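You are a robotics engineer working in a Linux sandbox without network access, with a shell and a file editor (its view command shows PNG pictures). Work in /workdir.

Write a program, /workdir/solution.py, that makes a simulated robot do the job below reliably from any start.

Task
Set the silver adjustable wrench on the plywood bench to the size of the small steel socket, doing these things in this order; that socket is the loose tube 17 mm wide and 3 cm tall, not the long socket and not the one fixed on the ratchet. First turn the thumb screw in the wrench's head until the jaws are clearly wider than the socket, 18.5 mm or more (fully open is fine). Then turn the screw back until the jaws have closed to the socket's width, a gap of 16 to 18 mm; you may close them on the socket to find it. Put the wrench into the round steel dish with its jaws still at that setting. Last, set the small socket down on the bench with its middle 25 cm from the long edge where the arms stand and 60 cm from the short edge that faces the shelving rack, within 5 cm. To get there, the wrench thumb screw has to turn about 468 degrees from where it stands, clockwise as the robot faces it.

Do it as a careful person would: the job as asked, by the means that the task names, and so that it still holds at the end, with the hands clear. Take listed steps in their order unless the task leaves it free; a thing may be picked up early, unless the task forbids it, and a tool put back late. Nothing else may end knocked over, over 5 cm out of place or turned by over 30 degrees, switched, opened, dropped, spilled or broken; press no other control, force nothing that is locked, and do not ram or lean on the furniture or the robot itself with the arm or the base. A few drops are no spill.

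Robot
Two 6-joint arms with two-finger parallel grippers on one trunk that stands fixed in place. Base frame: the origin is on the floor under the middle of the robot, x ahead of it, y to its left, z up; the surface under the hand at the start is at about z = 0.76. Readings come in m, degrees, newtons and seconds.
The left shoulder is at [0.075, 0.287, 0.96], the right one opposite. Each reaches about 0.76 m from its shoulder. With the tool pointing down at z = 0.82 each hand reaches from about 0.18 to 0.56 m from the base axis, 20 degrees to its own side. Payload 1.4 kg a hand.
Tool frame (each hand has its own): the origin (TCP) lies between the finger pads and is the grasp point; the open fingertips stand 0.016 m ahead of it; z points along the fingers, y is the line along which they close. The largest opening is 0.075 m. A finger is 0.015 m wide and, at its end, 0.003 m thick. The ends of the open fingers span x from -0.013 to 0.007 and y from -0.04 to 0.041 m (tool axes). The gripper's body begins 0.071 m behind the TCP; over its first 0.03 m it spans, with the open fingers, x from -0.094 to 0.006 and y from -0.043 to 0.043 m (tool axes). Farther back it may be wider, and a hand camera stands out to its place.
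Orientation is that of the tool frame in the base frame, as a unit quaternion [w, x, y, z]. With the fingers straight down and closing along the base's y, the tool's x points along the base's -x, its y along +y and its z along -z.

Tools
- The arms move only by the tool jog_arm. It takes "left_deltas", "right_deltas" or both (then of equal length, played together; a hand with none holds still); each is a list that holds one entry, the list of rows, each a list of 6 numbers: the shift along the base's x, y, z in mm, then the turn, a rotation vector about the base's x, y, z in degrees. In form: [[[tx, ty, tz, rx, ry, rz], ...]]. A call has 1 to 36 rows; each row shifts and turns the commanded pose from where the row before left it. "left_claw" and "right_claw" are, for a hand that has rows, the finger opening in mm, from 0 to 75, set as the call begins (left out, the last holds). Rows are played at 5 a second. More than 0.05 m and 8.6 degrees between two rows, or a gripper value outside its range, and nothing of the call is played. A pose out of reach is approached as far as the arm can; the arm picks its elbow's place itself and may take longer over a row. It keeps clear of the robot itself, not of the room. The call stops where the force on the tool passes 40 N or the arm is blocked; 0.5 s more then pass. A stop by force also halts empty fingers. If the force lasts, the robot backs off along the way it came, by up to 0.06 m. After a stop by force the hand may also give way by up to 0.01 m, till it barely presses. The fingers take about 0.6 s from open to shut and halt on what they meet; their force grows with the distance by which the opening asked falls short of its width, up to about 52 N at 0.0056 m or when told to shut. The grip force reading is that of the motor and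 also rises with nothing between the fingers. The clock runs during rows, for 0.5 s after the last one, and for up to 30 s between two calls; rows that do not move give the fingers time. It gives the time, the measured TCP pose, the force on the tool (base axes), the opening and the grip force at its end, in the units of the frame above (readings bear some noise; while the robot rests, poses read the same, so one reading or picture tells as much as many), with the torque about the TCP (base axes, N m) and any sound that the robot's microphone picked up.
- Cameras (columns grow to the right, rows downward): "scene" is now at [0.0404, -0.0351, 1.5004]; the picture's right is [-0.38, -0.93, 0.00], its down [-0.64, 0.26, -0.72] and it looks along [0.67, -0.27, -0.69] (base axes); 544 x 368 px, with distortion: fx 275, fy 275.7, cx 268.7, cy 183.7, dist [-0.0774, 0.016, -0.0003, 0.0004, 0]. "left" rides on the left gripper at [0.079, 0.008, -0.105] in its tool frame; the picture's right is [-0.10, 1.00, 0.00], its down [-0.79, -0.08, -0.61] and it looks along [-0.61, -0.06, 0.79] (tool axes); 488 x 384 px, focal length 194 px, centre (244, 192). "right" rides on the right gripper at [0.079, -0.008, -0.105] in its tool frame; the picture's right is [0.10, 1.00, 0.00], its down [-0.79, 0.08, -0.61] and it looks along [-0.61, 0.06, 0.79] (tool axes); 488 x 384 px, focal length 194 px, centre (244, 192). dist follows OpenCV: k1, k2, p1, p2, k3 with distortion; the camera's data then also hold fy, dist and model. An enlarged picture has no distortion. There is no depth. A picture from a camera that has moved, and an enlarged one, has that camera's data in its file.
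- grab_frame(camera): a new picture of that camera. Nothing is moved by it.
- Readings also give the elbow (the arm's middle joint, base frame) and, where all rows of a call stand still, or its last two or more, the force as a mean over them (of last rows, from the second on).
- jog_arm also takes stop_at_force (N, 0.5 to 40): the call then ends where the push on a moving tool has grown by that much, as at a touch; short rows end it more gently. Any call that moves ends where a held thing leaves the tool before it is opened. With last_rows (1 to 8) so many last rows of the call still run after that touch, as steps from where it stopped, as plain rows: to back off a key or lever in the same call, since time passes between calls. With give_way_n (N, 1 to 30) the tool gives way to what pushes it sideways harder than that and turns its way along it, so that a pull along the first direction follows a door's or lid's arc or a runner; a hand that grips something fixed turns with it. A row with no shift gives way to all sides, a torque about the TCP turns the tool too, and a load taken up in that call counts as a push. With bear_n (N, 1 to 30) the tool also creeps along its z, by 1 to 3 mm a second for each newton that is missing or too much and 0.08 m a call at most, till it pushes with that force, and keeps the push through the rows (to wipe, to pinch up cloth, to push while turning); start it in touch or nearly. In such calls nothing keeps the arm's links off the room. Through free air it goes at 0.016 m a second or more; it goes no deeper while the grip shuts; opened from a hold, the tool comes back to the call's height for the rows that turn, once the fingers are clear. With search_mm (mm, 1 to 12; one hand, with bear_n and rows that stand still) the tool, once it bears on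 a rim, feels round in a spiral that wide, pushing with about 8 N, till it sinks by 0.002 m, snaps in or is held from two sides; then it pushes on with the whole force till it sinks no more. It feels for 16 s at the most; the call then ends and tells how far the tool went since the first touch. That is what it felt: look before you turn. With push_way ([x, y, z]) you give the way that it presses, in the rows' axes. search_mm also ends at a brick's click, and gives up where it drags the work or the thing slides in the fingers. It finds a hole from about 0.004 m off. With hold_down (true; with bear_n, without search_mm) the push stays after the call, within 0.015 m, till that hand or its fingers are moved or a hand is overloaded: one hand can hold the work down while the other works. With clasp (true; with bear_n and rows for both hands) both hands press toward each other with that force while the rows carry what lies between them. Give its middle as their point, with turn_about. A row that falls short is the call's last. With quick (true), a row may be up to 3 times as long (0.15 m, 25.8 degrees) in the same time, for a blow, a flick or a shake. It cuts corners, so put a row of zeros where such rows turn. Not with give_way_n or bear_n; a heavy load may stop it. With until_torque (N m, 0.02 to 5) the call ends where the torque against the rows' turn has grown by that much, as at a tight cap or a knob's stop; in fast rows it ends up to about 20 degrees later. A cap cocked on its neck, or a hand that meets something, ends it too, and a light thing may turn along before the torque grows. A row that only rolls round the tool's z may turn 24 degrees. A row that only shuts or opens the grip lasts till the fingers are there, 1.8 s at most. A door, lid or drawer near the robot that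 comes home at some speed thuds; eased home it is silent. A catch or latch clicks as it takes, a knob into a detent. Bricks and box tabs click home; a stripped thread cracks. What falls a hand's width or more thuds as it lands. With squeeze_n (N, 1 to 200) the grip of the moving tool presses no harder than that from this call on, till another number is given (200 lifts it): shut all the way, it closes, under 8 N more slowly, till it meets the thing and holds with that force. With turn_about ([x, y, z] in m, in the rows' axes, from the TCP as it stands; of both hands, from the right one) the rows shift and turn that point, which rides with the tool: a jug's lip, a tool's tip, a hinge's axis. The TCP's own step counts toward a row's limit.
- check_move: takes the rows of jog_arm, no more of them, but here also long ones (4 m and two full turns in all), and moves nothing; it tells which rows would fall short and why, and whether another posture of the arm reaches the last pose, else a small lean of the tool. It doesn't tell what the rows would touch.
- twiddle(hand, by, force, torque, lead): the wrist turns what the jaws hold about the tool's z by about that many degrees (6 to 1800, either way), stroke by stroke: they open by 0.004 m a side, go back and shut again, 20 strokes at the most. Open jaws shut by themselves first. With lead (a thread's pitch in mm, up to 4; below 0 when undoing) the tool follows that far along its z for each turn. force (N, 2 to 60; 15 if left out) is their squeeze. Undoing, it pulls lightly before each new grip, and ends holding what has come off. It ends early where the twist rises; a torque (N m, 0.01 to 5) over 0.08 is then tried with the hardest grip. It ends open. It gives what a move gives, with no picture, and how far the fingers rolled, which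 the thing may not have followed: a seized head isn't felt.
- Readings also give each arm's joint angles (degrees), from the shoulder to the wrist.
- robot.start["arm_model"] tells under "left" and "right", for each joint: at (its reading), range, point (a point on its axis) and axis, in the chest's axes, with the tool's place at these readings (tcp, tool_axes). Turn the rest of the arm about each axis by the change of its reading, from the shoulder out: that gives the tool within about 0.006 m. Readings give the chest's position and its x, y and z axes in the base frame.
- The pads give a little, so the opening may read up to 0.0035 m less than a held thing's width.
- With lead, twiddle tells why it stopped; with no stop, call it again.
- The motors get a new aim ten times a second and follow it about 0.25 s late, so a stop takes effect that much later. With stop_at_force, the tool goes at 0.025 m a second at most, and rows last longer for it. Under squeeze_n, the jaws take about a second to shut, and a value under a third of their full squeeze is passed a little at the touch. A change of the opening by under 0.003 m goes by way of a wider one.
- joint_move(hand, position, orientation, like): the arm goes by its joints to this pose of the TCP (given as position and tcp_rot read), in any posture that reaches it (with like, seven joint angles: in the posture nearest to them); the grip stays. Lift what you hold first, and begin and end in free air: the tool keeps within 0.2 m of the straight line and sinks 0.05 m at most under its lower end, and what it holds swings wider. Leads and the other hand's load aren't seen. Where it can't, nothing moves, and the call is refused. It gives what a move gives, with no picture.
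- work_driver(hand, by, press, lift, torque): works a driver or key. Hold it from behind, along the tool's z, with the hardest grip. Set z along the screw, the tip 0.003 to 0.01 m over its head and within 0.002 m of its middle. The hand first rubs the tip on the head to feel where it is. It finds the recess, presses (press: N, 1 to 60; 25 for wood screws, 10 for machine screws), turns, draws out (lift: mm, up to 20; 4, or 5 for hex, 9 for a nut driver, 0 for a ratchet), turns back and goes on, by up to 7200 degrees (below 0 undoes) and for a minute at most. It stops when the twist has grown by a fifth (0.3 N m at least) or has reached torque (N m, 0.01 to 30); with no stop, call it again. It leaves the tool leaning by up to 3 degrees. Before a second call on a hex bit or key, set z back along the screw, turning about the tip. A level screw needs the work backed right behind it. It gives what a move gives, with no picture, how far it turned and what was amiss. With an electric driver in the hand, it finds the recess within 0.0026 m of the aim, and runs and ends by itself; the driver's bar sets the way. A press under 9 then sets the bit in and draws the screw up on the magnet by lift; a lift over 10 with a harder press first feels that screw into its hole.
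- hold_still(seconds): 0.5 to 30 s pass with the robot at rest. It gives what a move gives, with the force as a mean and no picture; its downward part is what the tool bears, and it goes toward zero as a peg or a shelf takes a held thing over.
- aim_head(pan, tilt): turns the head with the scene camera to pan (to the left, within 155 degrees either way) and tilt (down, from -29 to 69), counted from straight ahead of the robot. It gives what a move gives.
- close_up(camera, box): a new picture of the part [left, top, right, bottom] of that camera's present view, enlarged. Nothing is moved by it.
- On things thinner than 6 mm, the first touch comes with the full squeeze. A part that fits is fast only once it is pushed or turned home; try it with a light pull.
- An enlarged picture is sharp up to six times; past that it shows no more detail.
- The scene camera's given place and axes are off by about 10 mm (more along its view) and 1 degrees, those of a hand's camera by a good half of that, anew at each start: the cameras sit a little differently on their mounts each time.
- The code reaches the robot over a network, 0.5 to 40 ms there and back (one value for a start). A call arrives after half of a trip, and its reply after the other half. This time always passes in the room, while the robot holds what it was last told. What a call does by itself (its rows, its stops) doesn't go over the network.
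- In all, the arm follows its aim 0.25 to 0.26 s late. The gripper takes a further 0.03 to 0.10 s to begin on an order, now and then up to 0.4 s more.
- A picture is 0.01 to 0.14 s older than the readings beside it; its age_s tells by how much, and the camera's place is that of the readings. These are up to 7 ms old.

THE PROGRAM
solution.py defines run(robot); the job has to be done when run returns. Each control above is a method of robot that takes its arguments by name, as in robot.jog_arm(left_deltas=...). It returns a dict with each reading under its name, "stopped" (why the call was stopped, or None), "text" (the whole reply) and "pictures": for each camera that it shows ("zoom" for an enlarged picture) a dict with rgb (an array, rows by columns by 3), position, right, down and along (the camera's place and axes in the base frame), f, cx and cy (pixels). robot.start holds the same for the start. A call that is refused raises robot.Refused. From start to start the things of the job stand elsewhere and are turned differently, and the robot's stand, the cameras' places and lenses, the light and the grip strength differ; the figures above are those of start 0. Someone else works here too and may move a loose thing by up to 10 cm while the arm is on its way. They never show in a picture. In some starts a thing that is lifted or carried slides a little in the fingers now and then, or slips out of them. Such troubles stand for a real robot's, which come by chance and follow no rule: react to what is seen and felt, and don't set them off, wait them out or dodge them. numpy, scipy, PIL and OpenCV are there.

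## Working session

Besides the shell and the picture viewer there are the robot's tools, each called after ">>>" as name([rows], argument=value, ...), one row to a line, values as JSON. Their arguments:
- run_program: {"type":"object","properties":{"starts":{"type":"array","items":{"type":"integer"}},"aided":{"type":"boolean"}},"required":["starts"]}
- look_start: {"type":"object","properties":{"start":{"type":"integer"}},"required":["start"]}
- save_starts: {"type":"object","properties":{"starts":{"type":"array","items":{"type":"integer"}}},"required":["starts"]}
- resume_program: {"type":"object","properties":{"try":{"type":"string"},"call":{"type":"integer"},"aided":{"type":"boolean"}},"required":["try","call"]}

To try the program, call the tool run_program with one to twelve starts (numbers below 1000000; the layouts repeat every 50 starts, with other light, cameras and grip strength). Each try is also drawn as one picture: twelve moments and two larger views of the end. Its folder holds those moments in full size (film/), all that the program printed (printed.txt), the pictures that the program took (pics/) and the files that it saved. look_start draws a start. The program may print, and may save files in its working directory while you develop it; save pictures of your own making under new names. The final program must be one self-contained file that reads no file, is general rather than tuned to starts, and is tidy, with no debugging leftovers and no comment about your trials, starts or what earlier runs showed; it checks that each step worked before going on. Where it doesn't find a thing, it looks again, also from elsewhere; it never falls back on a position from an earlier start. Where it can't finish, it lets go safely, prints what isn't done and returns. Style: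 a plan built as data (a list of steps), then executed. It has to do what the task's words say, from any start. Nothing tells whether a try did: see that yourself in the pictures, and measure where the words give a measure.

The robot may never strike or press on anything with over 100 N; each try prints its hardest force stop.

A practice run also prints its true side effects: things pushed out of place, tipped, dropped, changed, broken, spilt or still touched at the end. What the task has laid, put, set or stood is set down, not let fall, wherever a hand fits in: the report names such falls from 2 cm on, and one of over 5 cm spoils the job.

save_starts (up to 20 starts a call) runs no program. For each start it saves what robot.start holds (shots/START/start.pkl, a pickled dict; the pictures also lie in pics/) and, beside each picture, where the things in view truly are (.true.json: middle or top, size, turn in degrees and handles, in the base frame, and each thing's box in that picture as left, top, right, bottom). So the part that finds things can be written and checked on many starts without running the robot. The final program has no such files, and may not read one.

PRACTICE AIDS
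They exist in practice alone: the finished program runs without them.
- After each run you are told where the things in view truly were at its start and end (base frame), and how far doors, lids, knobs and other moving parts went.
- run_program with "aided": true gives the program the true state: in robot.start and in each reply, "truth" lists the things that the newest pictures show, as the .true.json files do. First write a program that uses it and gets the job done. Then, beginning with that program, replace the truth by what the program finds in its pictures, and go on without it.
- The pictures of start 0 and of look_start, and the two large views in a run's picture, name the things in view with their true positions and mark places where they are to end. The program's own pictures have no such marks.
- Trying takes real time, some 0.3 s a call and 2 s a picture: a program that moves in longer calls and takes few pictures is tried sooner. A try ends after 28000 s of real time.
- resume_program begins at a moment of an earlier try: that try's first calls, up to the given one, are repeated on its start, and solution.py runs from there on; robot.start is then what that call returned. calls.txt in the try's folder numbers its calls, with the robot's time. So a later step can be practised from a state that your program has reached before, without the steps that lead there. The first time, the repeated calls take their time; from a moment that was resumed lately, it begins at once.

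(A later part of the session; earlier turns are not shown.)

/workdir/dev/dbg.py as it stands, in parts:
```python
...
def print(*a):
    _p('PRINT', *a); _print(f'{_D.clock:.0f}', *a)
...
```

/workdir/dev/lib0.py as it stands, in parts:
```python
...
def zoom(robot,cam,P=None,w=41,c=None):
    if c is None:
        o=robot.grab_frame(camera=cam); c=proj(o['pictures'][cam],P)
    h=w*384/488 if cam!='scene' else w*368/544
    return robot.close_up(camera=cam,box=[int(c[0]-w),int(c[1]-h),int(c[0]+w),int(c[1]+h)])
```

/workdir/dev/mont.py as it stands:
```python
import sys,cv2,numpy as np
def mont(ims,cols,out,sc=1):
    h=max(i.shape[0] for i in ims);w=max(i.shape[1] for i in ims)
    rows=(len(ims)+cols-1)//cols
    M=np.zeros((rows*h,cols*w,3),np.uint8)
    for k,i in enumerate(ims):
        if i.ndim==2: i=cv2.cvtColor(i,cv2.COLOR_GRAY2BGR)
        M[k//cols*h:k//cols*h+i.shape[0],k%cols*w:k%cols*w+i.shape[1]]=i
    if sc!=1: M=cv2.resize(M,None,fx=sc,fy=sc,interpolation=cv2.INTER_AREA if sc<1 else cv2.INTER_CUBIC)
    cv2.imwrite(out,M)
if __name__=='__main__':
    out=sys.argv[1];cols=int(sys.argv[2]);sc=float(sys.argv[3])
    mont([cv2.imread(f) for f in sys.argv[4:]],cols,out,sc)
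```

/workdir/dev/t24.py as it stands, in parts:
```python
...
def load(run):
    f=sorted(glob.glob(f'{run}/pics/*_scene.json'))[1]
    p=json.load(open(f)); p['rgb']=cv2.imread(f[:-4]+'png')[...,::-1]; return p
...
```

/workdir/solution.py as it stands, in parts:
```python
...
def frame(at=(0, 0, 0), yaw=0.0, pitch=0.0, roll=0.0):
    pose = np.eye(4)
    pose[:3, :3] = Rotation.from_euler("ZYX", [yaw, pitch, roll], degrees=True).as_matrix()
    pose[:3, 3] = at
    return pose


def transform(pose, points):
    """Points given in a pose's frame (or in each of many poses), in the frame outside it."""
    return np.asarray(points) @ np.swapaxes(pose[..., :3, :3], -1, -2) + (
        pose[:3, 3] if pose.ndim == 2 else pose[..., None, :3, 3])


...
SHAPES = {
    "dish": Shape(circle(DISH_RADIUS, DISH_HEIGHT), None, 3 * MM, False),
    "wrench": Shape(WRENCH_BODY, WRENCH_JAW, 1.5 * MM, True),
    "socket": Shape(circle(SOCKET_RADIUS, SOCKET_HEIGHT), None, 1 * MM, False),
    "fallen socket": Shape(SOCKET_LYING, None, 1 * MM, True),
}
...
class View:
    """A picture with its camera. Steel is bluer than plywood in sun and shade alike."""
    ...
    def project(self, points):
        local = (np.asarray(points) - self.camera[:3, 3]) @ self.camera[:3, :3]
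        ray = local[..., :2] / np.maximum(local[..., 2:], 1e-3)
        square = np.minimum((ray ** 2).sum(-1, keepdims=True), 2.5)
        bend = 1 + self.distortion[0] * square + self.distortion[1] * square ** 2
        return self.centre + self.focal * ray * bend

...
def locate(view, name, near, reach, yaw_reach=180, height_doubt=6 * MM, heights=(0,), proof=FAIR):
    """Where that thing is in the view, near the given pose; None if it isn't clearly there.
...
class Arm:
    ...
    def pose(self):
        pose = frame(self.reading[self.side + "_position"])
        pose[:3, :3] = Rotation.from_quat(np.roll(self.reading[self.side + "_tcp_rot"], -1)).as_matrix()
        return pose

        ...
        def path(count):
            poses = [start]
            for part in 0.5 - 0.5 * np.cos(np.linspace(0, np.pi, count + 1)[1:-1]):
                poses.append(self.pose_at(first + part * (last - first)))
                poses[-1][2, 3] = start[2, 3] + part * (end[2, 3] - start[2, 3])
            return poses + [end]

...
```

View /workdir/runs/030_start649/film.png

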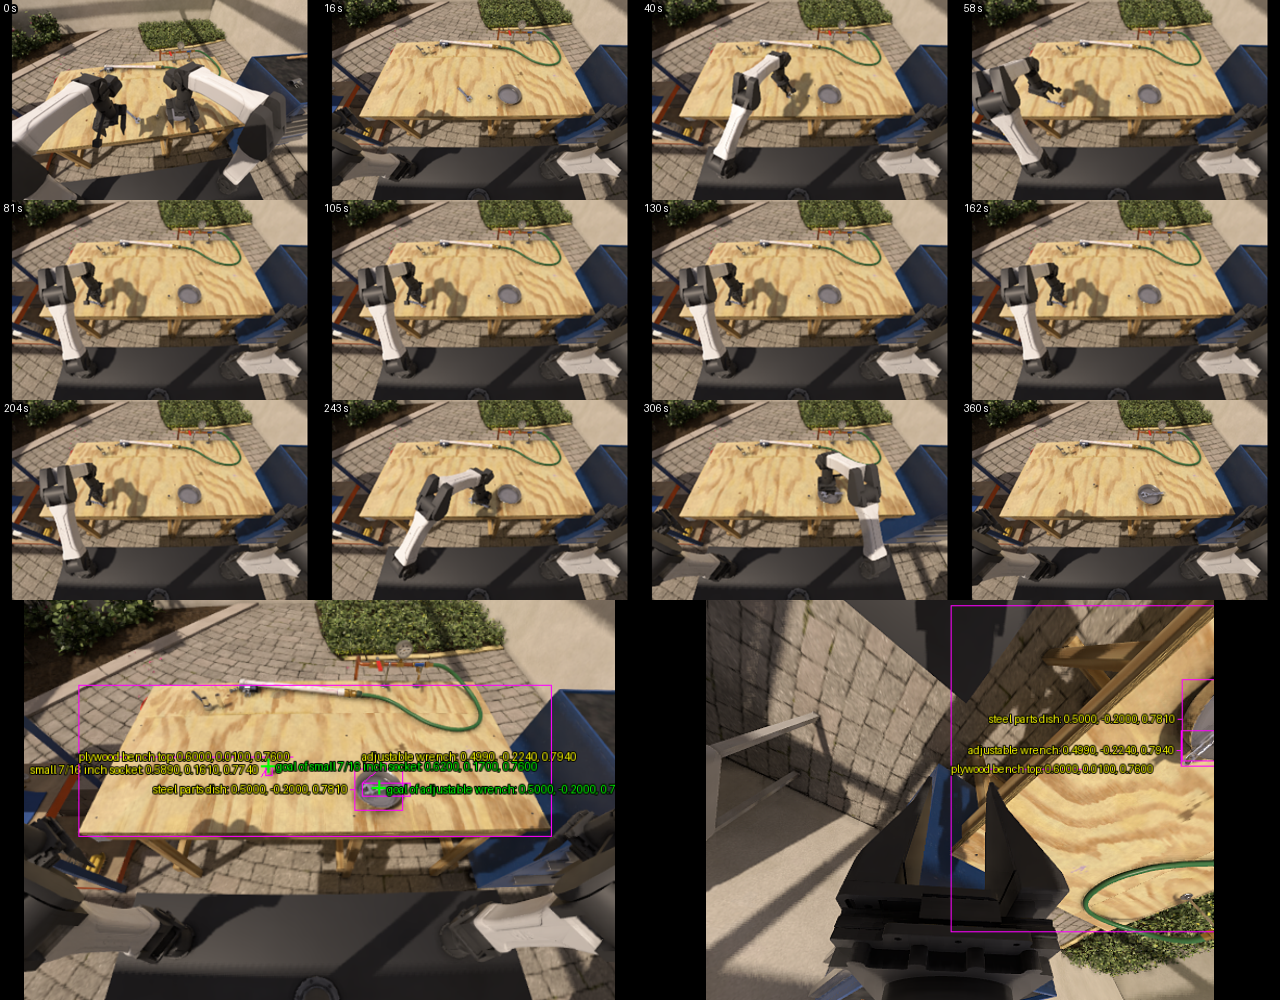

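>>> run_program(starts=[700,701,705,710,720,722,729,732,736,740,746,748])

```text
start 700: the program ran to its end; ended at 380 s after 330 calls; force stops 0; side effects: none; picture: runs/031_start700/film.png
truly, at the start (base frame, m): adjustable wrench middle [0.545, 0.012, 0.765], turned -82.0 degrees; steel parts dish middle [0.634, -0.208, 0.781], turned 155.0 degrees; small 7/16 inch socket middle [0.479, -0.196, 0.774], turned -81.0 degrees; plywood bench top top [0.55, 0.01, 0.76], turned -90.0 degrees
truly, at the end (base frame, m): adjustable wrench middle [0.667, -0.201, 0.796], turned -159.0 degrees; steel parts dish middle [0.634, -0.208, 0.781], turned 155.0 degrees; small 7/16 inch socket middle [0.566, 0.169, 0.774], turned -142.0 degrees; plywood bench top top [0.55, 0.01, 0.76], turned -90.0 degrees
truly, parts that move: wrench thumb screw turns from 0 (shut) to 2276 (open) degrees: 1657.1 at the start, 1656.9 to 2074.2 on the way, 1769.4 at the end; wrench sliding jaw slides from 0 (shut) to 22 (open) mm: 15.7 at the start, 15.6 to 19.6 on the way, 16.7 at the end; hose connector release collar slides from 0 (shut) to 4 (open) mm: -0 at the start, -0 to -0 on the way, -0 at the end; red supply valve lever turns from 0 (shut) to 90 (open) degrees: 0 at the start, 0 to 0 on the way, 0 at the end; blue bleed cock turns from 0 (shut) to 90 (open) degrees: 0 at the start, 0 to 0 on the way, 0 at the end; ratchet square drive turns from 0 (shut) to 360 (open) degrees: -0 at the start, -0 to -0 on the way, -0 at the end; pipe repair clamp sprung half turns from 0 (shut) to 60 (open) degrees: 16.4 at the start, 16.4 to 16.4 on the way, 16.4 at the end
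Done.

start 701: the program ran to its end; ended at 480 s after 442 calls; force stops 1, the hardest at 40 N; side effects: none; picture: runs/031_start701/film.png
truly, at the start (base frame, m): adjustable wrench middle [0.425, 0.044, 0.765], turned -17.0 degrees; steel parts dish middle [0.593, -0.191, 0.781], turned 61.0 degrees; small 7/16 inch socket middle [0.546, -0.075, 0.774], turned 24.0 degrees; plywood bench top top [0.559, 0.078, 0.76], turned -45.0 degrees
truly, at the end (base frame, m): adjustable wrench middle [0.617, -0.184, 0.794], turned -160.0 degrees; steel parts dish middle [0.593, -0.191, 0.781], turned 61.0 degrees; small 7/16 inch socket middle [0.457, 0.186, 0.774], turned 87.0 degrees; plywood bench top top [0.559, 0.078, 0.76], turned -45.0 degrees; short 5/8 inch socket middle [0.484, 0.636, 0.802], turned -45.0 degrees; deep 9/16 inch socket middle [0.53, 0.603, 0.792], turned -33.0 degrees; ratchet wrench middle [0.49, 0.706, 0.771], turned 85.0 degrees
truly, parts that move: wrench thumb screw turns from 0 (shut) to 2276 (open) degrees: 1657.1 at the start, 1657.1 to 2151 on the way, 1824.2 at the end; wrench sliding jaw slides from 0 (shut) to 22 (open) mm: 15.7 at the start, 15.6 to 20.3 on the way, 17.2 at the end; pipe repair clamp sprung half turns from 0 (shut) to 60 (open) degrees: 16.4 at the start, 16.4 to 16.4 on the way, 16.4 at the end; ratchet square drive turns from 0 (shut) to 360 (open) degrees: -0 at the start, -0 to -0 on the way, -0 at the end
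Setback while trying to set the socket down at its place: the fingers do not get round the socket
Setback while trying to set the socket down at its place: the left arm stopped: stopped in row 1 (left hand): the force on the tool passed its limit at 40 N (the readings are from after the stop); the commanded pose is now the measured one
Setback while trying to let go: the socket is not in the fingers
Done.

start 705: the program ran to its end; ended at 372 s after 324 calls; force stops 0; side effects: none; picture: runs/031_start705/film.png
truly, at the start (base frame, m): adjustable wrench middle [0.622, 0.029, 0.765], turned -72.0 degrees; steel parts dish middle [0.451, -0.19, 0.781], turned -45.0 degrees; small 7/16 inch socket middle [0.51, -0.021, 0.774], turned -61.0 degrees; plywood bench top top [0.55, 0.06, 0.76], turned -90.0 degrees
truly, at the end (base frame, m): adjustable wrench middle [0.476, -0.189, 0.794], turned 180.0 degrees; steel parts dish middle [0.451, -0.19, 0.781], turned -45.0 degrees; small 7/16 inch socket middle [0.565, 0.201, 0.774], turned -1.0 degrees; plywood bench top top [0.55, 0.06, 0.76], turned -90.0 degrees; wrench sliding jaw middle [0.421, -0.202, 0.781], slid to 0.0173 (shut 0.0, open 0.022)
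truly, parts that move: wrench thumb screw turns from 0 (shut) to 2276 (open) degrees: 1657.1 at the start, 1656.2 to 2129.5 on the way, 1831.4 at the end; wrench sliding jaw slides from 0 (shut) to 22 (open) mm: 15.7 at the start, 15.6 to 20.1 on the way, 17.3 at the end; hose connector release collar slides from 0 (shut) to 4 (open) mm: -0 at the start, -0 to -0 on the way, -0 at the end; ratchet square drive turns from 0 (shut) to 360 (open) degrees: -0 at the start, -0 to -0 on the way, -0 at the end
Setback while trying to set the socket down at its place: the place is out of the left arm's reach
Done.

start 710: the program ran to its end; ended at 360 s after 311 calls; force stops 0; side effects: none; picture: runs/031_start710/film.png
truly, at the start (base frame, m): adjustable wrench middle [0.455, -0.022, 0.765], turned -137.0 degrees; steel parts dish middle [0.577, -0.229, 0.781], turned -78.0 degrees; small 7/16 inch socket middle [0.358, -0.165, 0.774], turned -146.0 degrees; plywood bench top top [0.55, -0.04, 0.76], turned -90.0 degrees; wrench sliding jaw middle [0.421, -0.07, 0.766], slid to 0.0157 (shut 0.0, open 0.022)
truly, at the end (base frame, m): wrench thumb screw middle [0.566, -0.238, 0.786], turned to 1839.5 degrees (shut 0.0, open 2276.0); adjustable wrench middle [0.602, -0.225, 0.795], turned -162.0 degrees; steel parts dish middle [0.577, -0.229, 0.781], turned -78.0 degrees; small 7/16 inch socket middle [0.562, 0.103, 0.774], turned -116.0 degrees; plywood bench top top [0.55, -0.04, 0.76], turned -90.0 degrees
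truly, parts that move: wrench sliding jaw slides from 0 (shut) to 22 (open) mm: 15.7 at the start, 15.7 to 20.1 on the way, 17.4 at the end; wrench thumb screw turns from 0 (shut) to 2276 (open) degrees: 1657.1 at the start, 1657.1 to 2126.1 on the way, 1839.5 at the end; hose connector release collar slides from 0 (shut) to 4 (open) mm: -0 at the start, -0 to -0 on the way, -0 at the end; red supply valve lever turns from 0 (shut) to 90 (open) degrees: 0 at the start, 0 to 0 on the way, 0 at the end
Setback while trying to set the socket down at its place: the place is out of the left arm's reach
Done.

start 720: the program ran to its end; ended at 317 s after 279 calls; force stops 0; side effects: none; picture: runs/031_start720/film.png
truly, at the start (base frame, m): adjustable wrench middle [0.408, 0.163, 0.765], turned -109.0 degrees; steel parts dish middle [0.588, -0.061, 0.781], turned 104.0 degrees; small 7/16 inch socket middle [0.547, 0.057, 0.774], turned 132.0 degrees; plywood bench top top [0.55, 0.06, 0.76], turned -90.0 degrees; wrench sliding jaw middle [0.4, 0.106, 0.766], slid to 0.0157 (shut 0.0, open 0.022)
truly, at the end (base frame, m): adjustable wrench middle [0.613, -0.052, 0.795], turned -157.0 degrees; steel parts dish middle [0.588, -0.061, 0.781], turned 104.0 degrees; small 7/16 inch socket middle [0.567, 0.221, 0.774], turned 134.0 degrees; plywood bench top top [0.55, 0.06, 0.76], turned -90.0 degrees
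truly, parts that move: wrench sliding jaw slides from 0 (shut) to 22 (open) mm: 15.7 at the start, 15.6 to 20.4 on the way, 17.1 at the end; wrench thumb screw turns from 0 (shut) to 2276 (open) degrees: 1657.1 at the start, 1657 to 2156.9 on the way, 1812 at the end; hose connector release collar slides from 0 (shut) to 4 (open) mm: -0 at the start, -0 to -0 on the way, -0 at the end; red supply valve lever turns from 0 (shut) to 90 (open) degrees: 0 at the start, 0 to 0 on the way, 0 at the end
Done.

start 722: the program ran to its end; ended at 353 s after 308 calls; force stops 0; side effects: none; picture: runs/031_start722/film.png
truly, at the start (base frame, m): adjustable wrench middle [0.455, 0.079, 0.765], turned -45.0 degrees; steel parts dish middle [0.458, -0.186, 0.781], turned -73.0 degrees; small 7/16 inch socket middle [0.334, -0.119, 0.774], turned 74.0 degrees; plywood bench top top [0.5, 0.06, 0.76], turned -90.0 degrees
truly, at the end (base frame, m): adjustable wrench middle [0.485, -0.189, 0.795], turned 175.0 degrees; steel parts dish middle [0.458, -0.186, 0.781], turned -73.0 degrees; small 7/16 inch socket middle [0.504, 0.225, 0.774], turned 46.0 degrees; plywood bench top top [0.5, 0.06, 0.76], turned -90.0 degrees
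truly, parts that move: wrench thumb screw turns from 0 (shut) to 2276 (open) degrees: 1657.1 at the start, 1657 to 2116 on the way, 1807.7 at the end; wrench sliding jaw slides from 0 (shut) to 22 (open) mm: 15.7 at the start, 15.6 to 20 on the way, 17.1 at the end; hose connector release collar slides from 0 (shut) to 4 (open) mm: -0 at the start, -0 to -0 on the way, -0 at the end; ratchet square drive turns from 0 (shut) to 360 (open) degrees: -0 at the start, -0 to -0 on the way, -0 at the end
Done.

start 729: the program ran to its end; ended at 249 s after 222 calls; force stops 0; side effects: none; picture: runs/031_start729/film.png
truly, at the start (base frame, m): adjustable wrench middle [0.375, -0.017, 0.765], turned -90.0 degrees; steel parts dish middle [0.467, -0.327, 0.781], turned 74.0 degrees; small 7/16 inch socket middle [0.265, -0.116, 0.774], turned 100.0 degrees; plywood bench top top [0.45, -0.04, 0.76], turned -90.0 degrees; wrench sliding jaw middle [0.387, -0.074, 0.766], slid to 0.0157 (shut 0.0, open 0.022)
truly, at the end (base frame, m): wrench thumb screw middle [0.453, -0.33, 0.785], turned to 1812.9 degrees (shut 0.0, open 2276.0); adjustable wrench middle [0.491, -0.331, 0.794], turned 176.0 degrees; steel parts dish middle [0.467, -0.327, 0.781], turned 74.0 degrees; small 7/16 inch socket middle [0.462, 0.121, 0.774], turned 100.0 degrees; plywood bench top top [0.45, -0.04, 0.76], turned -90.0 degrees; wrench sliding jaw middle [0.435, -0.341, 0.781], slid to 0.0171 (shut 0.0, open 0.022)
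truly, parts that move: wrench sliding jaw slides from 0 (shut) to 22 (open) mm: 15.7 at the start, 15.6 to 20.1 on the way, 17.1 at the end; wrench thumb screw turns from 0 (shut) to 2276 (open) degrees: 1657.1 at the start, 1656.9 to 2131.6 on the way, 1812.9 at the end; hose connector release collar slides from 0 (shut) to 4 (open) mm: -0 at the start, -0 to -0 on the way, -0 at the end; red supply valve lever turns from 0 (shut) to 90 (open) degrees: 0 at the start, 0 to 0 on the way, 0 at the end; blue bleed cock turns from 0 (shut) to 90 (open) degrees: 0 at the start, 0 to 0 on the way, 0 at the end; ratchet square drive turns from 0 (shut) to 360 (open) degrees: -0 at the start, -0 to -0 on the way, -0 at the end
Done.

start 732: the program ran to its end; ended at 304 s after 271 calls; force stops 0; side effects: none; picture: runs/031_start732/film.png
truly, at the start (base frame, m): adjustable wrench middle [0.452, 0.109, 0.765], turned -126.0 degrees; steel parts dish middle [0.412, -0.124, 0.781], turned -169.0 degrees; small 7/16 inch socket middle [0.283, 0.004, 0.774], turned 3.0 degrees; plywood bench top top [0.45, 0.06, 0.76], turned -90.0 degrees; wrench sliding jaw middle [0.428, 0.056, 0.766], slid to 0.0157 (shut 0.0, open 0.022)
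truly, at the end (base frame, m): wrench thumb screw middle [0.402, -0.114, 0.785], turned to 1845.4 degrees (shut 0.0, open 2276.0); adjustable wrench middle [0.426, -0.144, 0.794], turned 126.0 degrees; steel parts dish middle [0.412, -0.124, 0.781], turned -169.0 degrees; small 7/16 inch socket middle [0.465, 0.203, 0.774], turned 5.0 degrees; plywood bench top top [0.45, 0.06, 0.76], turned -90.0 degrees
truly, parts that move: wrench sliding jaw slides from 0 (shut) to 22 (open) mm: 15.7 at the start, 15.6 to 20.4 on the way, 17.4 at the end; wrench thumb screw turns from 0 (shut) to 2276 (open) degrees: 1657.1 at the start, 1656.8 to 2157.3 on the way, 1845.4 at the end; ratchet square drive turns from 0 (shut) to 360 (open) degrees: -0 at the start, -0 to -0 on the way, -0 at the end; hose connector release collar slides from 0 (shut) to 4 (open) mm: -0 at the start, -0 to -0 on the way, -0 at the end; spare repair clamp sprung half turns from 0 (shut) to 60 (open) degrees: 16.4 at the start, 16.4 to 16.4 on the way, 16.4 at the end
Done.

start 736: the program ran to its end; ended at 361 s after 311 calls; force stops 0; side effects: none; picture: runs/031_start736/film.png
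truly, at the start (base frame, m): adjustable wrench middle [0.47, 0.047, 0.765], turned -80.0 degrees; steel parts dish middle [0.49, -0.283, 0.781], turned -154.0 degrees; small 7/16 inch socket middle [0.308, -0.14, 0.774], turned 117.0 degrees; plywood bench top top [0.5, 0.01, 0.76], turned -90.0 degrees; wrench sliding jaw middle [0.491, -0.007, 0.766], slid to 0.0157 (shut 0.0, open 0.022)
truly, at the end (base frame, m): wrench thumb screw middle [0.473, -0.29, 0.785], turned to 1817.6 degrees (shut 0.0, open 2276.0); adjustable wrench middle [0.511, -0.292, 0.794], turned 176.0 degrees; steel parts dish middle [0.49, -0.283, 0.781], turned -154.0 degrees; small 7/16 inch socket middle [0.52, 0.16, 0.774], turned 53.0 degrees; plywood bench top top [0.5, 0.01, 0.76], turned -90.0 degrees; wrench sliding jaw middle [0.455, -0.301, 0.781], slid to 0.0172 (shut 0.0, open 0.022)
truly, parts that move: wrench sliding jaw slides from 0 (shut) to 22 (open) mm: 15.7 at the start, 15.6 to 19.7 on the way, 17.2 at the end; wrench thumb screw turns from 0 (shut) to 2276 (open) degrees: 1657.1 at the start, 1657 to 2080.7 on the way, 1817.6 at the end; red supply valve lever turns from 0 (shut) to 90 (open) degrees: 0 at the start, 0 to 0 on the way, 0 at the end; hose connector release collar slides from 0 (shut) to 4 (open) mm: -0 at the start, -0 to -0 on the way, -0 at the end; ratchet square drive turns from 0 (shut) to 360 (open) degrees: -0 at the start, -0 to -0 on the way, -0 at the end
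Done.

start 740: the program ran to its end; ended at 304 s after 259 calls; force stops 0; side effects: none; picture: runs/031_start740/film.png
truly, at the start (base frame, m): wrench thumb screw middle [0.295, -0.02, 0.765], turned to 1657.1 degrees (shut 0.0, open 2276.0); adjustable wrench middle [0.295, 0.019, 0.765], turned -92.0 degrees; steel parts dish middle [0.511, -0.151, 0.781], turned -157.0 degrees; small 7/16 inch socket middle [0.261, -0.117, 0.774], turned -117.0 degrees; plywood bench top top [0.45, 0.01, 0.76], turned -90.0 degrees; wrench sliding jaw middle [0.305, -0.038, 0.766], slid to 0.0157 (shut 0.0, open 0.022)
truly, at the end (base frame, m): wrench thumb screw middle [0.492, -0.156, 0.785], turned to 1798.8 degrees (shut 0.0, open 2276.0); adjustable wrench middle [0.53, -0.153, 0.794], turned -178.0 degrees; steel parts dish middle [0.511, -0.151, 0.781], turned -157.0 degrees; small 7/16 inch socket middle [0.462, 0.174, 0.774], turned -117.0 degrees; plywood bench top top [0.45, 0.01, 0.76], turned -90.0 degrees
truly, parts that move: wrench thumb screw turns from 0 (shut) to 2276 (open) degrees: 1657.1 at the start, 1657 to 2084.9 on the way, 1798.8 at the end; wrench sliding jaw slides from 0 (shut) to 22 (open) mm: 15.7 at the start, 15.6 to 19.7 on the way, 17 at the end; hose connector release collar slides from 0 (shut) to 4 (open) mm: -0 at the start, -0 to -0 on the way, -0 at the end; red supply valve lever turns from 0 (shut) to 90 (open) degrees: 0 at the start, 0 to 0 on the way, 0 at the end; ratchet square drive turns from 0 (shut) to 360 (open) degrees: -0 at the start, -0 to -0 on the way, -0 at the end
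Done.

start 746: the program ran to its end; ended at 322 s after 275 calls; force stops 0; side effects: none; picture: runs/031_start746/film.png
truly, at the start (base frame, m): adjustable wrench middle [0.566, -0.005, 0.765], turned -74.0 degrees; steel parts dish middle [0.561, -0.219, 0.781], turned 107.0 degrees; small 7/16 inch socket middle [0.311, -0.129, 0.774], turned 68.0 degrees; plywood bench top top [0.5, 0.01, 0.76], turned -90.0 degrees
truly, at the end (base frame, m): wrench thumb screw middle [0.545, -0.227, 0.785], turned to 1800.3 degrees (shut 0.0, open 2276.0); adjustable wrench middle [0.583, -0.221, 0.794], turned -172.0 degrees; steel parts dish middle [0.561, -0.219, 0.781], turned 107.0 degrees; small 7/16 inch socket middle [0.502, 0.155, 0.774], turned 87.0 degrees; plywood bench top top [0.5, 0.01, 0.76], turned -90.0 degrees
truly, parts that move: wrench thumb screw turns from 0 (shut) to 2276 (open) degrees: 1657.1 at the start, 1656.9 to 2150.1 on the way, 1800.3 at the end; wrench sliding jaw slides from 0 (shut) to 22 (open) mm: 15.7 at the start, 15.6 to 20.3 on the way, 17 at the end; hose connector release collar slides from 0 (shut) to 4 (open) mm: -0 at the start, -0 to -0 on the way, -0 at the end; red supply valve lever turns from 0 (shut) to 90 (open) degrees: 0 at the start, 0 to 0 on the way, 0 at the end; blue bleed cock turns from 0 (shut) to 90 (open) degrees: 0 at the start, 0 to 0 on the way, 0 at the end
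Done.

start 748: the program ran to its end; ended at 299 s after 253 calls; force stops 0; side effects: none; picture: runs/031_start748/film.png
truly, at the start (base frame, m): adjustable wrench middle [0.491, -0.081, 0.765], turned -74.0 degrees; steel parts dish middle [0.484, -0.274, 0.781], turned -13.0 degrees; small 7/16 inch socket middle [0.306, -0.122, 0.774], turned 14.0 degrees; plywood bench top top [0.5, -0.04, 0.76], turned -90.0 degrees; wrench sliding jaw middle [0.518, -0.132, 0.766], slid to 0.0157 (shut 0.0, open 0.022)
truly, at the end (base frame, m): wrench thumb screw middle [0.468, -0.274, 0.785], turned to 1779.2 degrees (shut 0.0, open 2276.0); adjustable wrench middle [0.506, -0.274, 0.794], turned 177.0 degrees; steel parts dish middle [0.484, -0.274, 0.781], turned -13.0 degrees; small 7/16 inch socket middle [0.512, 0.122, 0.774], turned 60.0 degrees; plywood bench top top [0.5, -0.04, 0.76], turned -90.0 degrees; wrench sliding jaw middle [0.45, -0.285, 0.781], slid to 0.0168 (shut 0.0, open 0.022)
truly, parts that move: wrench sliding jaw slides from 0 (shut) to 22 (open) mm: 15.7 at the start, 15.6 to 20 on the way, 16.8 at the end; wrench thumb screw turns from 0 (shut) to 2276 (open) degrees: 1657.1 at the start, 1657 to 2119.9 on the way, 1779.2 at the end; hose connector release collar slides from 0 (shut) to 4 (open) mm: -0 at the start, -0 to -0 on the way, -0 at the end; red supply valve lever turns from 0 (shut) to 90 (open) degrees: 0 at the start, 0 to 0 on the way, 0 at the end; ratchet square drive turns from 0 (shut) to 360 (open) degrees: -0 at the start, -0 to -0 on the way, -0 at the end; pipe repair clamp sprung half turns from 0 (shut) to 60 (open) degrees: 16.4 at the start, 16.4 to 16.4 on the way, 16.4 at the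 end
Done.
```

```bash
cd /workdir; cmp <(cat dev/src_030/[a-y]_*.py) solution.py && echo "solution.py is the tested final build"; cat runs/031_start701/printed.txt; grep -E "close_up" runs/031_start701/calls.txt | tail -34 | awk '{printf "%s@%s ",$1,$2}'; echo; python - <<'E'
import sys,glob,cv2,json
sys.path.insert(0,'/workdir/dev');from mont import mont
F=[f for f in sorted(glob.glob('/workdir/runs/031_start701/pics/*zoom.png'))[-34:]]
ims=[]
for f in F:
    j=json.load(open(f[:-3]+'json'))
    if j['position'][2]>1.2: continue
    print(f[-12:-9],j['position'],j['along'])
    im=cv2.resize(cv2.imread(f),(488,360)); cv2.putText(im,f[-12:-9],(5,30),0,1,(0,0,255),2); ims.append(im)
mont(ims[-20:],5,'/workdir/dev/m.png',0.7)
E
```

```text
solution.py is the tested final build
Setback while trying to set the socket down at its place: the fingers do not get round the socket
Setback while trying to set the socket down at its place: the left arm stopped: stopped in row 1 (left hand): the force on the tool passed its limit at 40 N (the readings are from after the stop); the commanded pose is now the measured one
Setback while trying to let go: the socket is not in the fingers
Done.
243@277.4 259@298.4 276@318.2 277@318.3 278@318.4 279@318.6 280@318.8 281@318.8 283@326.1 285@327.7 291@331.9 307@343.8 322@354.6 339@367.0 343@377.1 344@377.2 345@377.2 347@383.5 350@385.6 356@389.9 368@398.6 375@410.7 384@426.3 385@426.4 386@426.4 387@426.5 389@431.0 394@434.6 402@440.4 409@449.5 439@479.4 440@479.5 441@479.5 442@479.7 
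277 [0.2955, 0.1311, 0.9031] [0.624, -0.3082, -0.718]
295 [0.4831, -0.2286, 0.9248] [0.8038, 0.3577, -0.4753]
320 [0.4238, 0.0591, 0.8731] [0.6364, -0.7134, -0.2937]
322 [0.4477, 0.0234, 0.8531] [0.6312, -0.7216, -0.2844]
328 [0.46, 0.0111, 0.8243] [0.6314, -0.722, -0.2829]
345 [0.4458, 0.0255, 0.8241] [0.6339, -0.7196, -0.2835]
361 [0.4386, 0.0182, 0.8236] [0.6344, -0.7201, -0.2811]
378 [0.4249, 0.0211, 0.8238] [0.632, -0.7216, -0.2824]
387 [0.4097, -0.1008, 0.918] [0.8427, 0.0588, -0.5352]
390 [0.4193, -0.0803, 0.8826] [0.8397, 0.0603, -0.5397]
396 [0.4358, -0.0796, 0.8485] [0.8497, 0.0607, -0.5237]
409 [0.4286, -0.0832, 0.8481] [0.8515, 0.0614, -0.5208]
416 [0.1881, 0.1425, 0.8944] [0.8374, 0.062, -0.5432]
431 [0.227, 0.1613, 0.9489] [0.6151, -0.0664, -0.7857]
436 [0.2242, 0.1471, 0.9179] [0.604, -0.0625, -0.7946]
444 [0.2189, 0.151, 0.8823] [0.6116, -0.068, -0.7882]
452 [0.389, 0.1355, 0.9037] [0.4831, 0.3825, -0.7876]
```

View /workdir/dev/m.png

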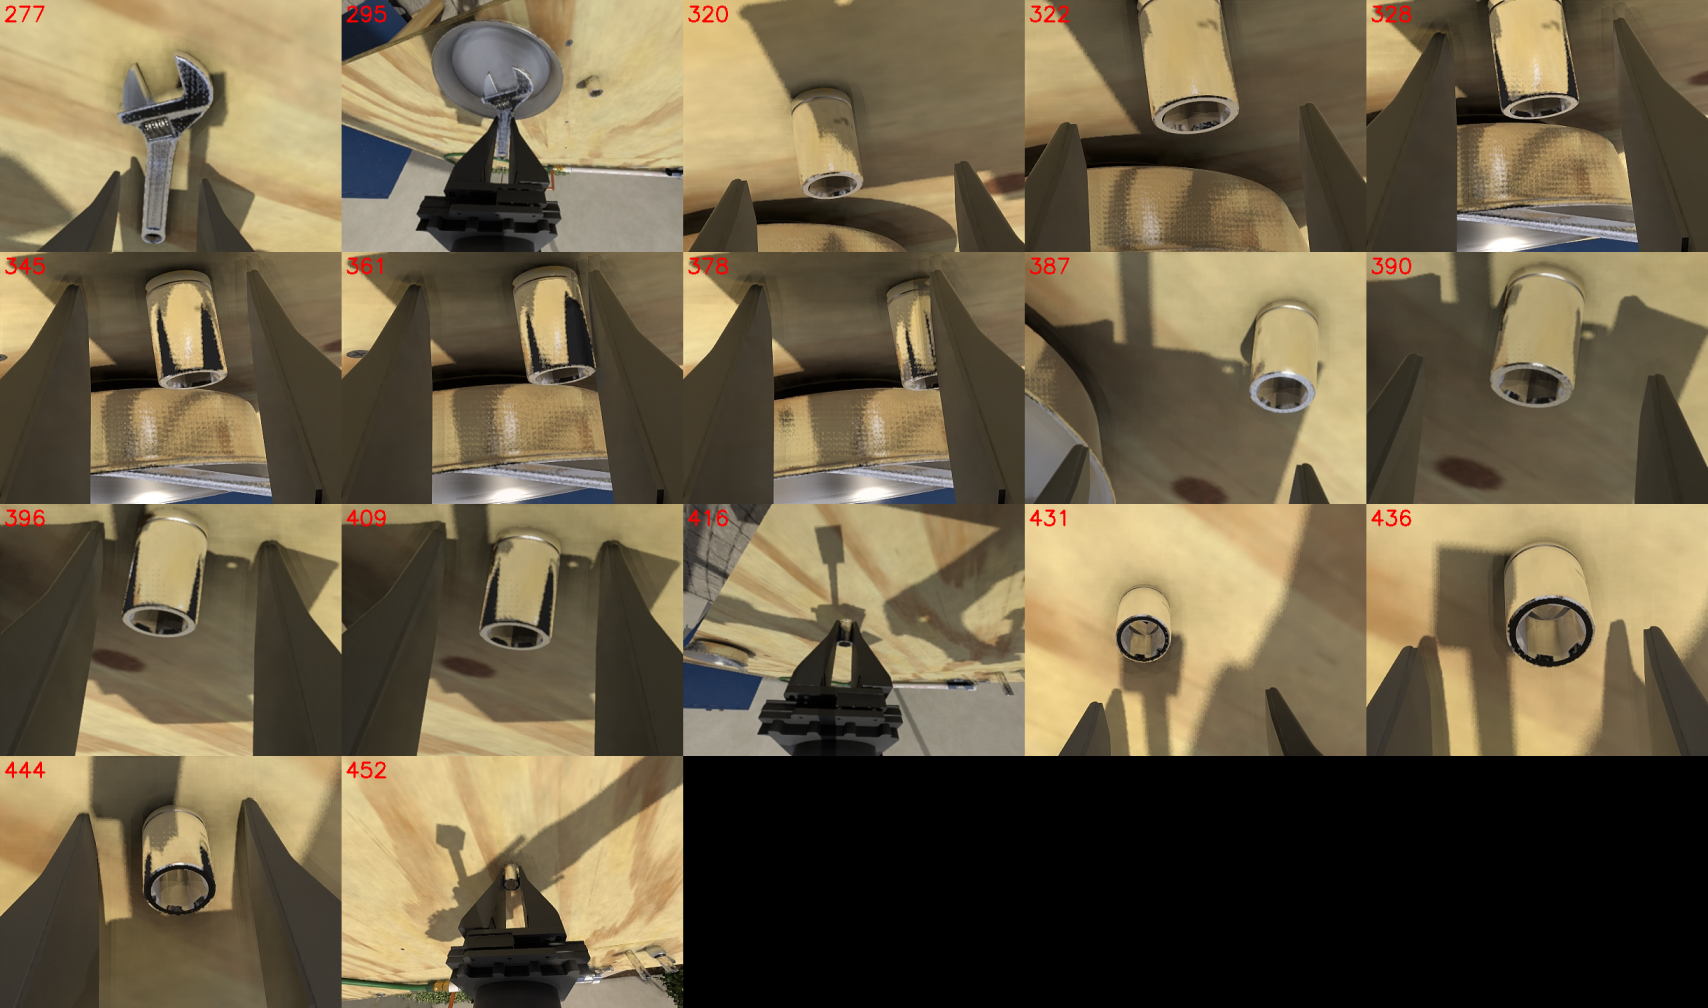

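```bash
cd /workdir; sed -n '356,442p' runs/031_start701/calls.txt | awk '{printf "%s@%s%s ",$1,$2,($4=="jog_arm"?"":$4)} NF>4{print}'; echo; ls runs/031_start701 runs/031_start701/film; cat > dev/t29.py <<'E'
import sys,json,glob,numpy as np,cv2
sys.path.insert(0,'/workdir'); sys.path.insert(0,'/workdir/dev')
import solution as N, sol_onepeak as O
from mont import mont
np.set_printoptions(precision=1,suppress=True)
ims=[]
for n in ('328','345','361','378'):
    f=f'runs/031_start701/pics/{n}_zoom'; p=json.load(open(f+'.json')); p['rgb']=cv2.imread(f+'.png')[...,::-1]
    im=np.ascontiguousarray(p['rgb'][...,::-1]).copy()
    for M,c in ((O,(0,0,255)),(N,(0,255,0))):
        v=M.View(p)
        # socket's rim: on the ray through the picture's middle, 28 mm over the bench
        ray=v.camera[:3,:3]@np.r_[(np.array([244,175])-v.centre)/v.focal,1]; at=v.camera[:3,3]+ray*(0.788-v.camera[2,3])/ray[2]
        H,W=v.clear.shape; cv2.fillPoly(v.clear,[np.array([(0,0),(125,0),(130,H),(0,H)]),np.array([(W,0),(352,0),(372,H),(W,H)])],0)
        s=M.locate(v,'socket',M.frame((*at[:2],0.76)),0.025,15,height_doubt=0.003,proof=M.LENIENT)
        print(n,M.__name__,s and (s.pose[:3,3]*1000,round(s.share,2)))
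        if s: cv2.polylines(im,[v.project(M.transform(s.pose,M.SHAPES['socket'].outline)).round().astype(np.int32)],True,c,1+(M is O))
    ims.append(im)
mont(ims,4,'dev/m.png',0.85)
E
python dev/t29.py
```

```text
356@389.9close_up 357@391.1 358@392.0 359@392.8 360@393.5 361@394.2 362@394.9 363@395.7 364@396.4 365@397.1 366@397.9 367@398.6 368@398.6close_up 369@400.4 370@401.1 371@402.9 372@404.9 373@405.6 374@410.7 375@410.7close_up 376@411.9 377@412.7 378@413.4 379@414.1 380@415.9 381@417.6 382@418.7 383@426.2 384@426.3close_up 385@426.4close_up 386@426.4close_up 387@426.5close_up 388@431.0 389@431.0close_up 390@432.4 391@433.1 392@433.9 393@434.6 394@434.6close_up 395@436.0 396@436.7 397@437.4 398@438.2 399@438.9 400@439.6 401@440.4 402@440.4close_up 403@442.1 404@442.9 405@444.6 406@446.0 407@446.7 408@449.5 409@449.5close_up 410@450.3 411@451.0 412@451.8 413@452.5 414@453.2 415@454.0 416@454.7 417@455.4 418@456.1 419@456.9 420@457.6 421@458.3 422@459.1 423@459.8 424@460.6 425@461.7 426@462.4 427@465.4 428@466.1 429@466.8 430@467.6 431@468.3 432@469.0 433@469.7 434@470.5 435@472.2 436@473.9 437@475.2 438@479.4 439@479.4close_up 440@479.5close_up 441@479.5close_up 442@479.7close_up 
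runs/031_start701:
calls.txt
film
film.png
pics
printed.txt
solution.py

runs/031_start701/film:
00_0s.png
01_17s.png
02_41s.png
03_76s.png
04_98s.png
05_123s.png
06_153s.png
07_190s.png
08_237s.png
09_318s.png
10_397s.png
11_480s.png
328 sol_onepeak (array([544.2, -99.5, 761.3]), np.float64(0.69))
328 solution (array([545.5, -85.8, 761.6]), np.float64(0.73))
345 sol_onepeak (array([539.4, -99.1, 761. ]), np.float64(0.86))
345 solution (array([539.4, -99.1, 761. ]), np.float64(0.86))
361 sol_onepeak (array([524.3, -90.7, 764. ]), np.float64(0.79))
361 solution (array([524.3, -90.7, 764. ]), np.float64(0.79))
378 sol_onepeak (array([ 519.9, -101.5,  762.1]), np.float64(0.69))
378 solution (array([ 519.9, -101.5,  762.1]), np.float64(0.69))
```

View /workdir/dev/m.png

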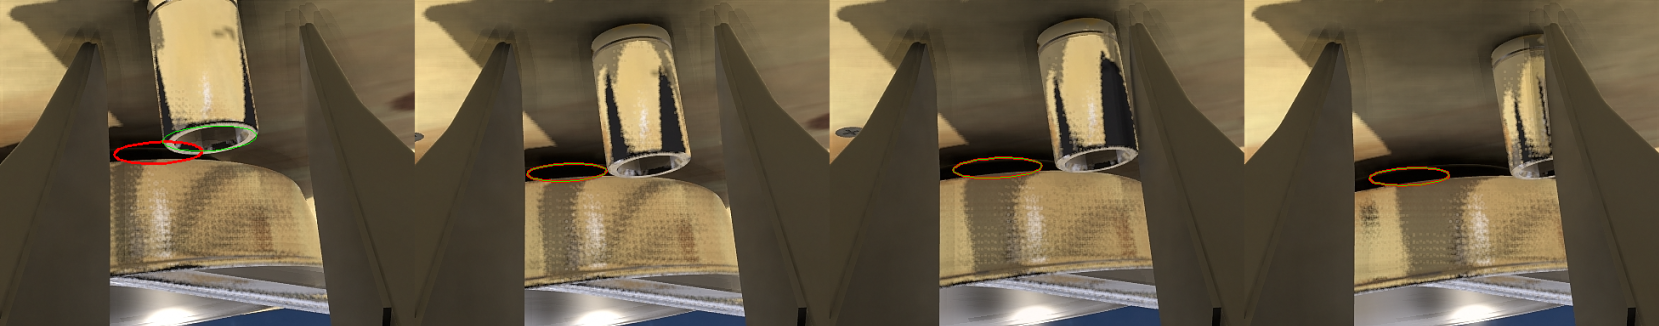

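```bash
cd /workdir; cp solution.py dev/final_031.py; cat > solution.py <<'E'
import numpy as np
def show(r):
    print(np.round(np.array(r["left_position"])*1000,1), r["left_contact_force"], "open", r["left_opening"], "grip", r["left_grasp_force"], np.round(r["left_joint angles"],0), r.get("stopped"))
def run(robot):
    show(robot.start)
    robot.close_up(camera="left", box=[163,130,325,258])
    for i in range(15):
        r = robot.jog_arm(left_deltas=[[[0,0,-4,0,0,0]]]); show(r)
        if i % 3 == 2: robot.close_up(camera="left", box=[163,130,325,258])
        if r["stopped"]: break
E
grep -h "straddle off" runs/02[3-9]*/log.txt | sed 's/.*\[//; s/\]//' | python -c "
import sys,numpy as np
a=np.abs(np.loadtxt(sys.stdin)); print(len(a),np.percentile(a,[50,90,97,100],axis=0).round(1))"
grep -h " touch " runs/02[4-9]*/log.txt | awk '{n=gsub(/>/,">"); c[n]++} END{for(k in c) print k,c[k]}' | sort -n | tr '\n' ';'
```

```text
70 [[ 3.   2.5  2.9]
 [ 6.7  6.3  3.7]
 [ 8.3  7.8  4. ]
 [ 9.4 12.4  4.2]]
2 135;3 20;4 33;5 34;6 47;7 37;8 64;9 39;10 16;11 3;
```

>>> resume_program(try="031_start701", call=411)

```text
start 701: the program ran to its end; ended at 461 s after 21 calls; force stops 0; side effects: small socket is still touched; picture: runs/032_start701/film.png
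truly, at the start (base frame, m): adjustable wrench middle [0.425, 0.044, 0.765], turned -17.0 degrees; steel parts dish middle [0.593, -0.191, 0.781], turned 61.0 degrees; small 7/16 inch socket middle [0.546, -0.075, 0.774], turned 24.0 degrees; plywood bench top top [0.559, 0.078, 0.76], turned -45.0 degrees
truly, at the end (base frame, m): adjustable wrench middle [0.619, -0.183, 0.795], turned -160.0 degrees; steel parts dish middle [0.593, -0.191, 0.781], turned 61.0 degrees; small 7/16 inch socket middle [0.452, 0.186, 0.774], turned 68.0 degrees; plywood bench top top [0.559, 0.078, 0.76], turned -45.0 degrees; deep 9/16 inch socket middle [0.53, 0.603, 0.792], turned -33.0 degrees
truly, parts that move: pipe repair clamp sprung half turns from 0 (shut) to 60 (open) degrees: 16.4 at the start, 16.4 to 16.4 on the way, 16.4 at the end
[452.9 185.8 789. ] [1.0, -0.9, 1.0] open 0.016 grip 55.3 [11. 45.  0. 86. 48. 90. 55.] None
[454.1 185.8 787.5] [0.1, -1.1, 0.7] open 0.016 grip 54.7 [11. 45.  0. 86. 48. 90. 55.] None
[454.  185.8 783.9] [0.4, -0.3, 1.9] open 0.016 grip 55.1 [11. 46.  0. 87. 47. 90. 55.] None
[454.  186.1 779.3] [3.1, -1.5, -0.4] open 0.016 grip 55.1 [11. 46.  0. 87. 46. 90. 55.] None
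[454.5 186.  778.3] [0.7, 0.1, 2.4] open 0.016 grip 54.9 [11. 46.  0. 87. 46. 90. 55.] None
[454.6 185.8 778. ] [1.1, -0.5, 4.1] open 0.016 grip 54.7 [11. 46.  0. 87. 46. 90. 55.] None
[454.4 186.  777.8] [-0.2, -0.2, 5.8] open 0.016 grip 54.7 [11. 46.  0. 87. 46. 90. 55.] None
[454.5 186.2 777.6] [1.8, -0.2, 7.0] open 0.016 grip 55.0 [11. 46.  0. 87. 46. 90. 55.] None
[454.5 185.9 777.1] [-0.3, 0.1, 8.8] open 0.016 grip 54.4 [11. 46.  0. 87. 46. 90. 55.] None
[454.4 185.5 776.9] [-0.8, -0.4, 10.7] open 0.016 grip 55.1 [11. 46.  0. 87. 46. 90. 55.] None
[454.4 185.3 776.6] [-3.4, 0.8, 13.2] open 0.016 grip 54.9 [11. 46.  0. 87. 46. 90. 55.] None
[454.4 185.2 776.3] [-3.0, 1.3, 14.8] open 0.016 grip 54.8 [11. 46.  0. 87. 46. 89. 55.] None
[454.3 184.9 776.1] [-3.8, 1.5, 16.1] open 0.016 grip 54.6 [11. 47.  0. 87. 46. 89. 55.] None
[454.3 184.6 775.7] [-2.2, 1.7, 17.5] open 0.016 grip 55.1 [11. 47.  0. 87. 46. 89. 55.] None
[454.4 184.5 775.4] [-2.6, 1.7, 18.6] open 0.016 grip 55.5 [11. 47.  0. 87. 46. 89. 55.] None
[454.3 184.9 775.1] [-7.5, 2.4, 22.2] open 0.016 grip 54.7 [11. 47.  0. 86. 46. 89. 55.] None
```

```bash
cd /workdir; ls -la dev/final_031.py solution.py; cat > solution.py <<'E'
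import numpy as np
def run(robot):
    r = robot.start
    print(np.round(np.array(r["left_position"])*1000,1), r["left_contact_force"], "open", r["left_opening"], "grip", r["left_grasp_force"], np.round(r["left_joint angles"],0), r.get("stopped"))
    robot.close_up(camera="left", box=[163,130,325,258])
E
```

```text
-rw-r--r-- 1 agent agent 56091 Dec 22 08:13 dev/final_031.py
-rw-r--r-- 1 agent agent   519 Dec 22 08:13 solution.py
```

>>> resume_program(try="031_start701", call=418)

```text
start 701: the program ran to its end; ended at 455 s after 1 calls; force stops 0; side effects: small socket is still touched; picture: runs/033_start701/film.png
truly, at the start (base frame, m): adjustable wrench middle [0.425, 0.044, 0.765], turned -17.0 degrees; steel parts dish middle [0.593, -0.191, 0.781], turned 61.0 degrees; small 7/16 inch socket middle [0.546, -0.075, 0.774], turned 24.0 degrees; plywood bench top top [0.559, 0.078, 0.76], turned -45.0 degrees
truly, at the end (base frame, m): adjustable wrench middle [0.619, -0.183, 0.795], turned -160.0 degrees; steel parts dish middle [0.593, -0.191, 0.781], turned 61.0 degrees; small 7/16 inch socket middle [0.456, 0.186, 0.782], turned 69.0 degrees; plywood bench top top [0.559, 0.078, 0.76], turned -45.0 degrees; deep 9/16 inch socket middle [0.53, 0.603, 0.792], turned -33.0 degrees
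truly, parts that move: ratchet square drive turns from 0 (shut) to 360 (open) degrees: -0 at the start, -0 to -0 on the way, -0 at the end
[458.7 186.  786.5] [-0.2, -0.3, 1.7] open 0.016 grip 55.3 [11. 46.  0. 85. 48. 90. 55.] None
```

>>> resume_program(try="031_start701", call=425)

```text
start 701: the program ran to its end; ended at 462 s after 1 calls; force stops 0; side effects: none; picture: runs/034_start701/film.png
truly, at the start (base frame, m): adjustable wrench middle [0.425, 0.044, 0.765], turned -17.0 degrees; steel parts dish middle [0.593, -0.191, 0.781], turned 61.0 degrees; small 7/16 inch socket middle [0.546, -0.075, 0.774], turned 24.0 degrees; plywood bench top top [0.559, 0.078, 0.76], turned -45.0 degrees
truly, at the end (base frame, m): adjustable wrench middle [0.619, -0.183, 0.795], turned -160.0 degrees; steel parts dish middle [0.593, -0.191, 0.781], turned 61.0 degrees; small 7/16 inch socket middle [0.455, 0.187, 0.774], turned 69.0 degrees; plywood bench top top [0.559, 0.078, 0.76], turned -45.0 degrees; deep 9/16 inch socket middle [0.53, 0.603, 0.792], turned -33.0 degrees; ratchet square drive middle [0.484, 0.636, 0.788], turned to -0.0 degrees (shut 0.0, open 360.0); short 5/8 inch socket middle [0.484, 0.636, 0.802], turned -45.0 degrees
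truly, parts that move: ratchet square drive turns from 0 (shut) to 360 (open) degrees: -0 at the start, -0 to -0 on the way, -0 at the end
[452.2 190.1 779.4] [-1.8, 1.0, -0.7] open 0.04 grip 0.1 [11. 47.  0. 86. 48. 90. 55.] None
```

```bash
cd /workdir; cp dev/final_031.py solution.py; cmp <(cat dev/src_030/[a-y]_*.py) solution.py && echo restored; ls runs | tail -4
```

```text
restored
031_start748
032_start701
033_start701
034_start701
```

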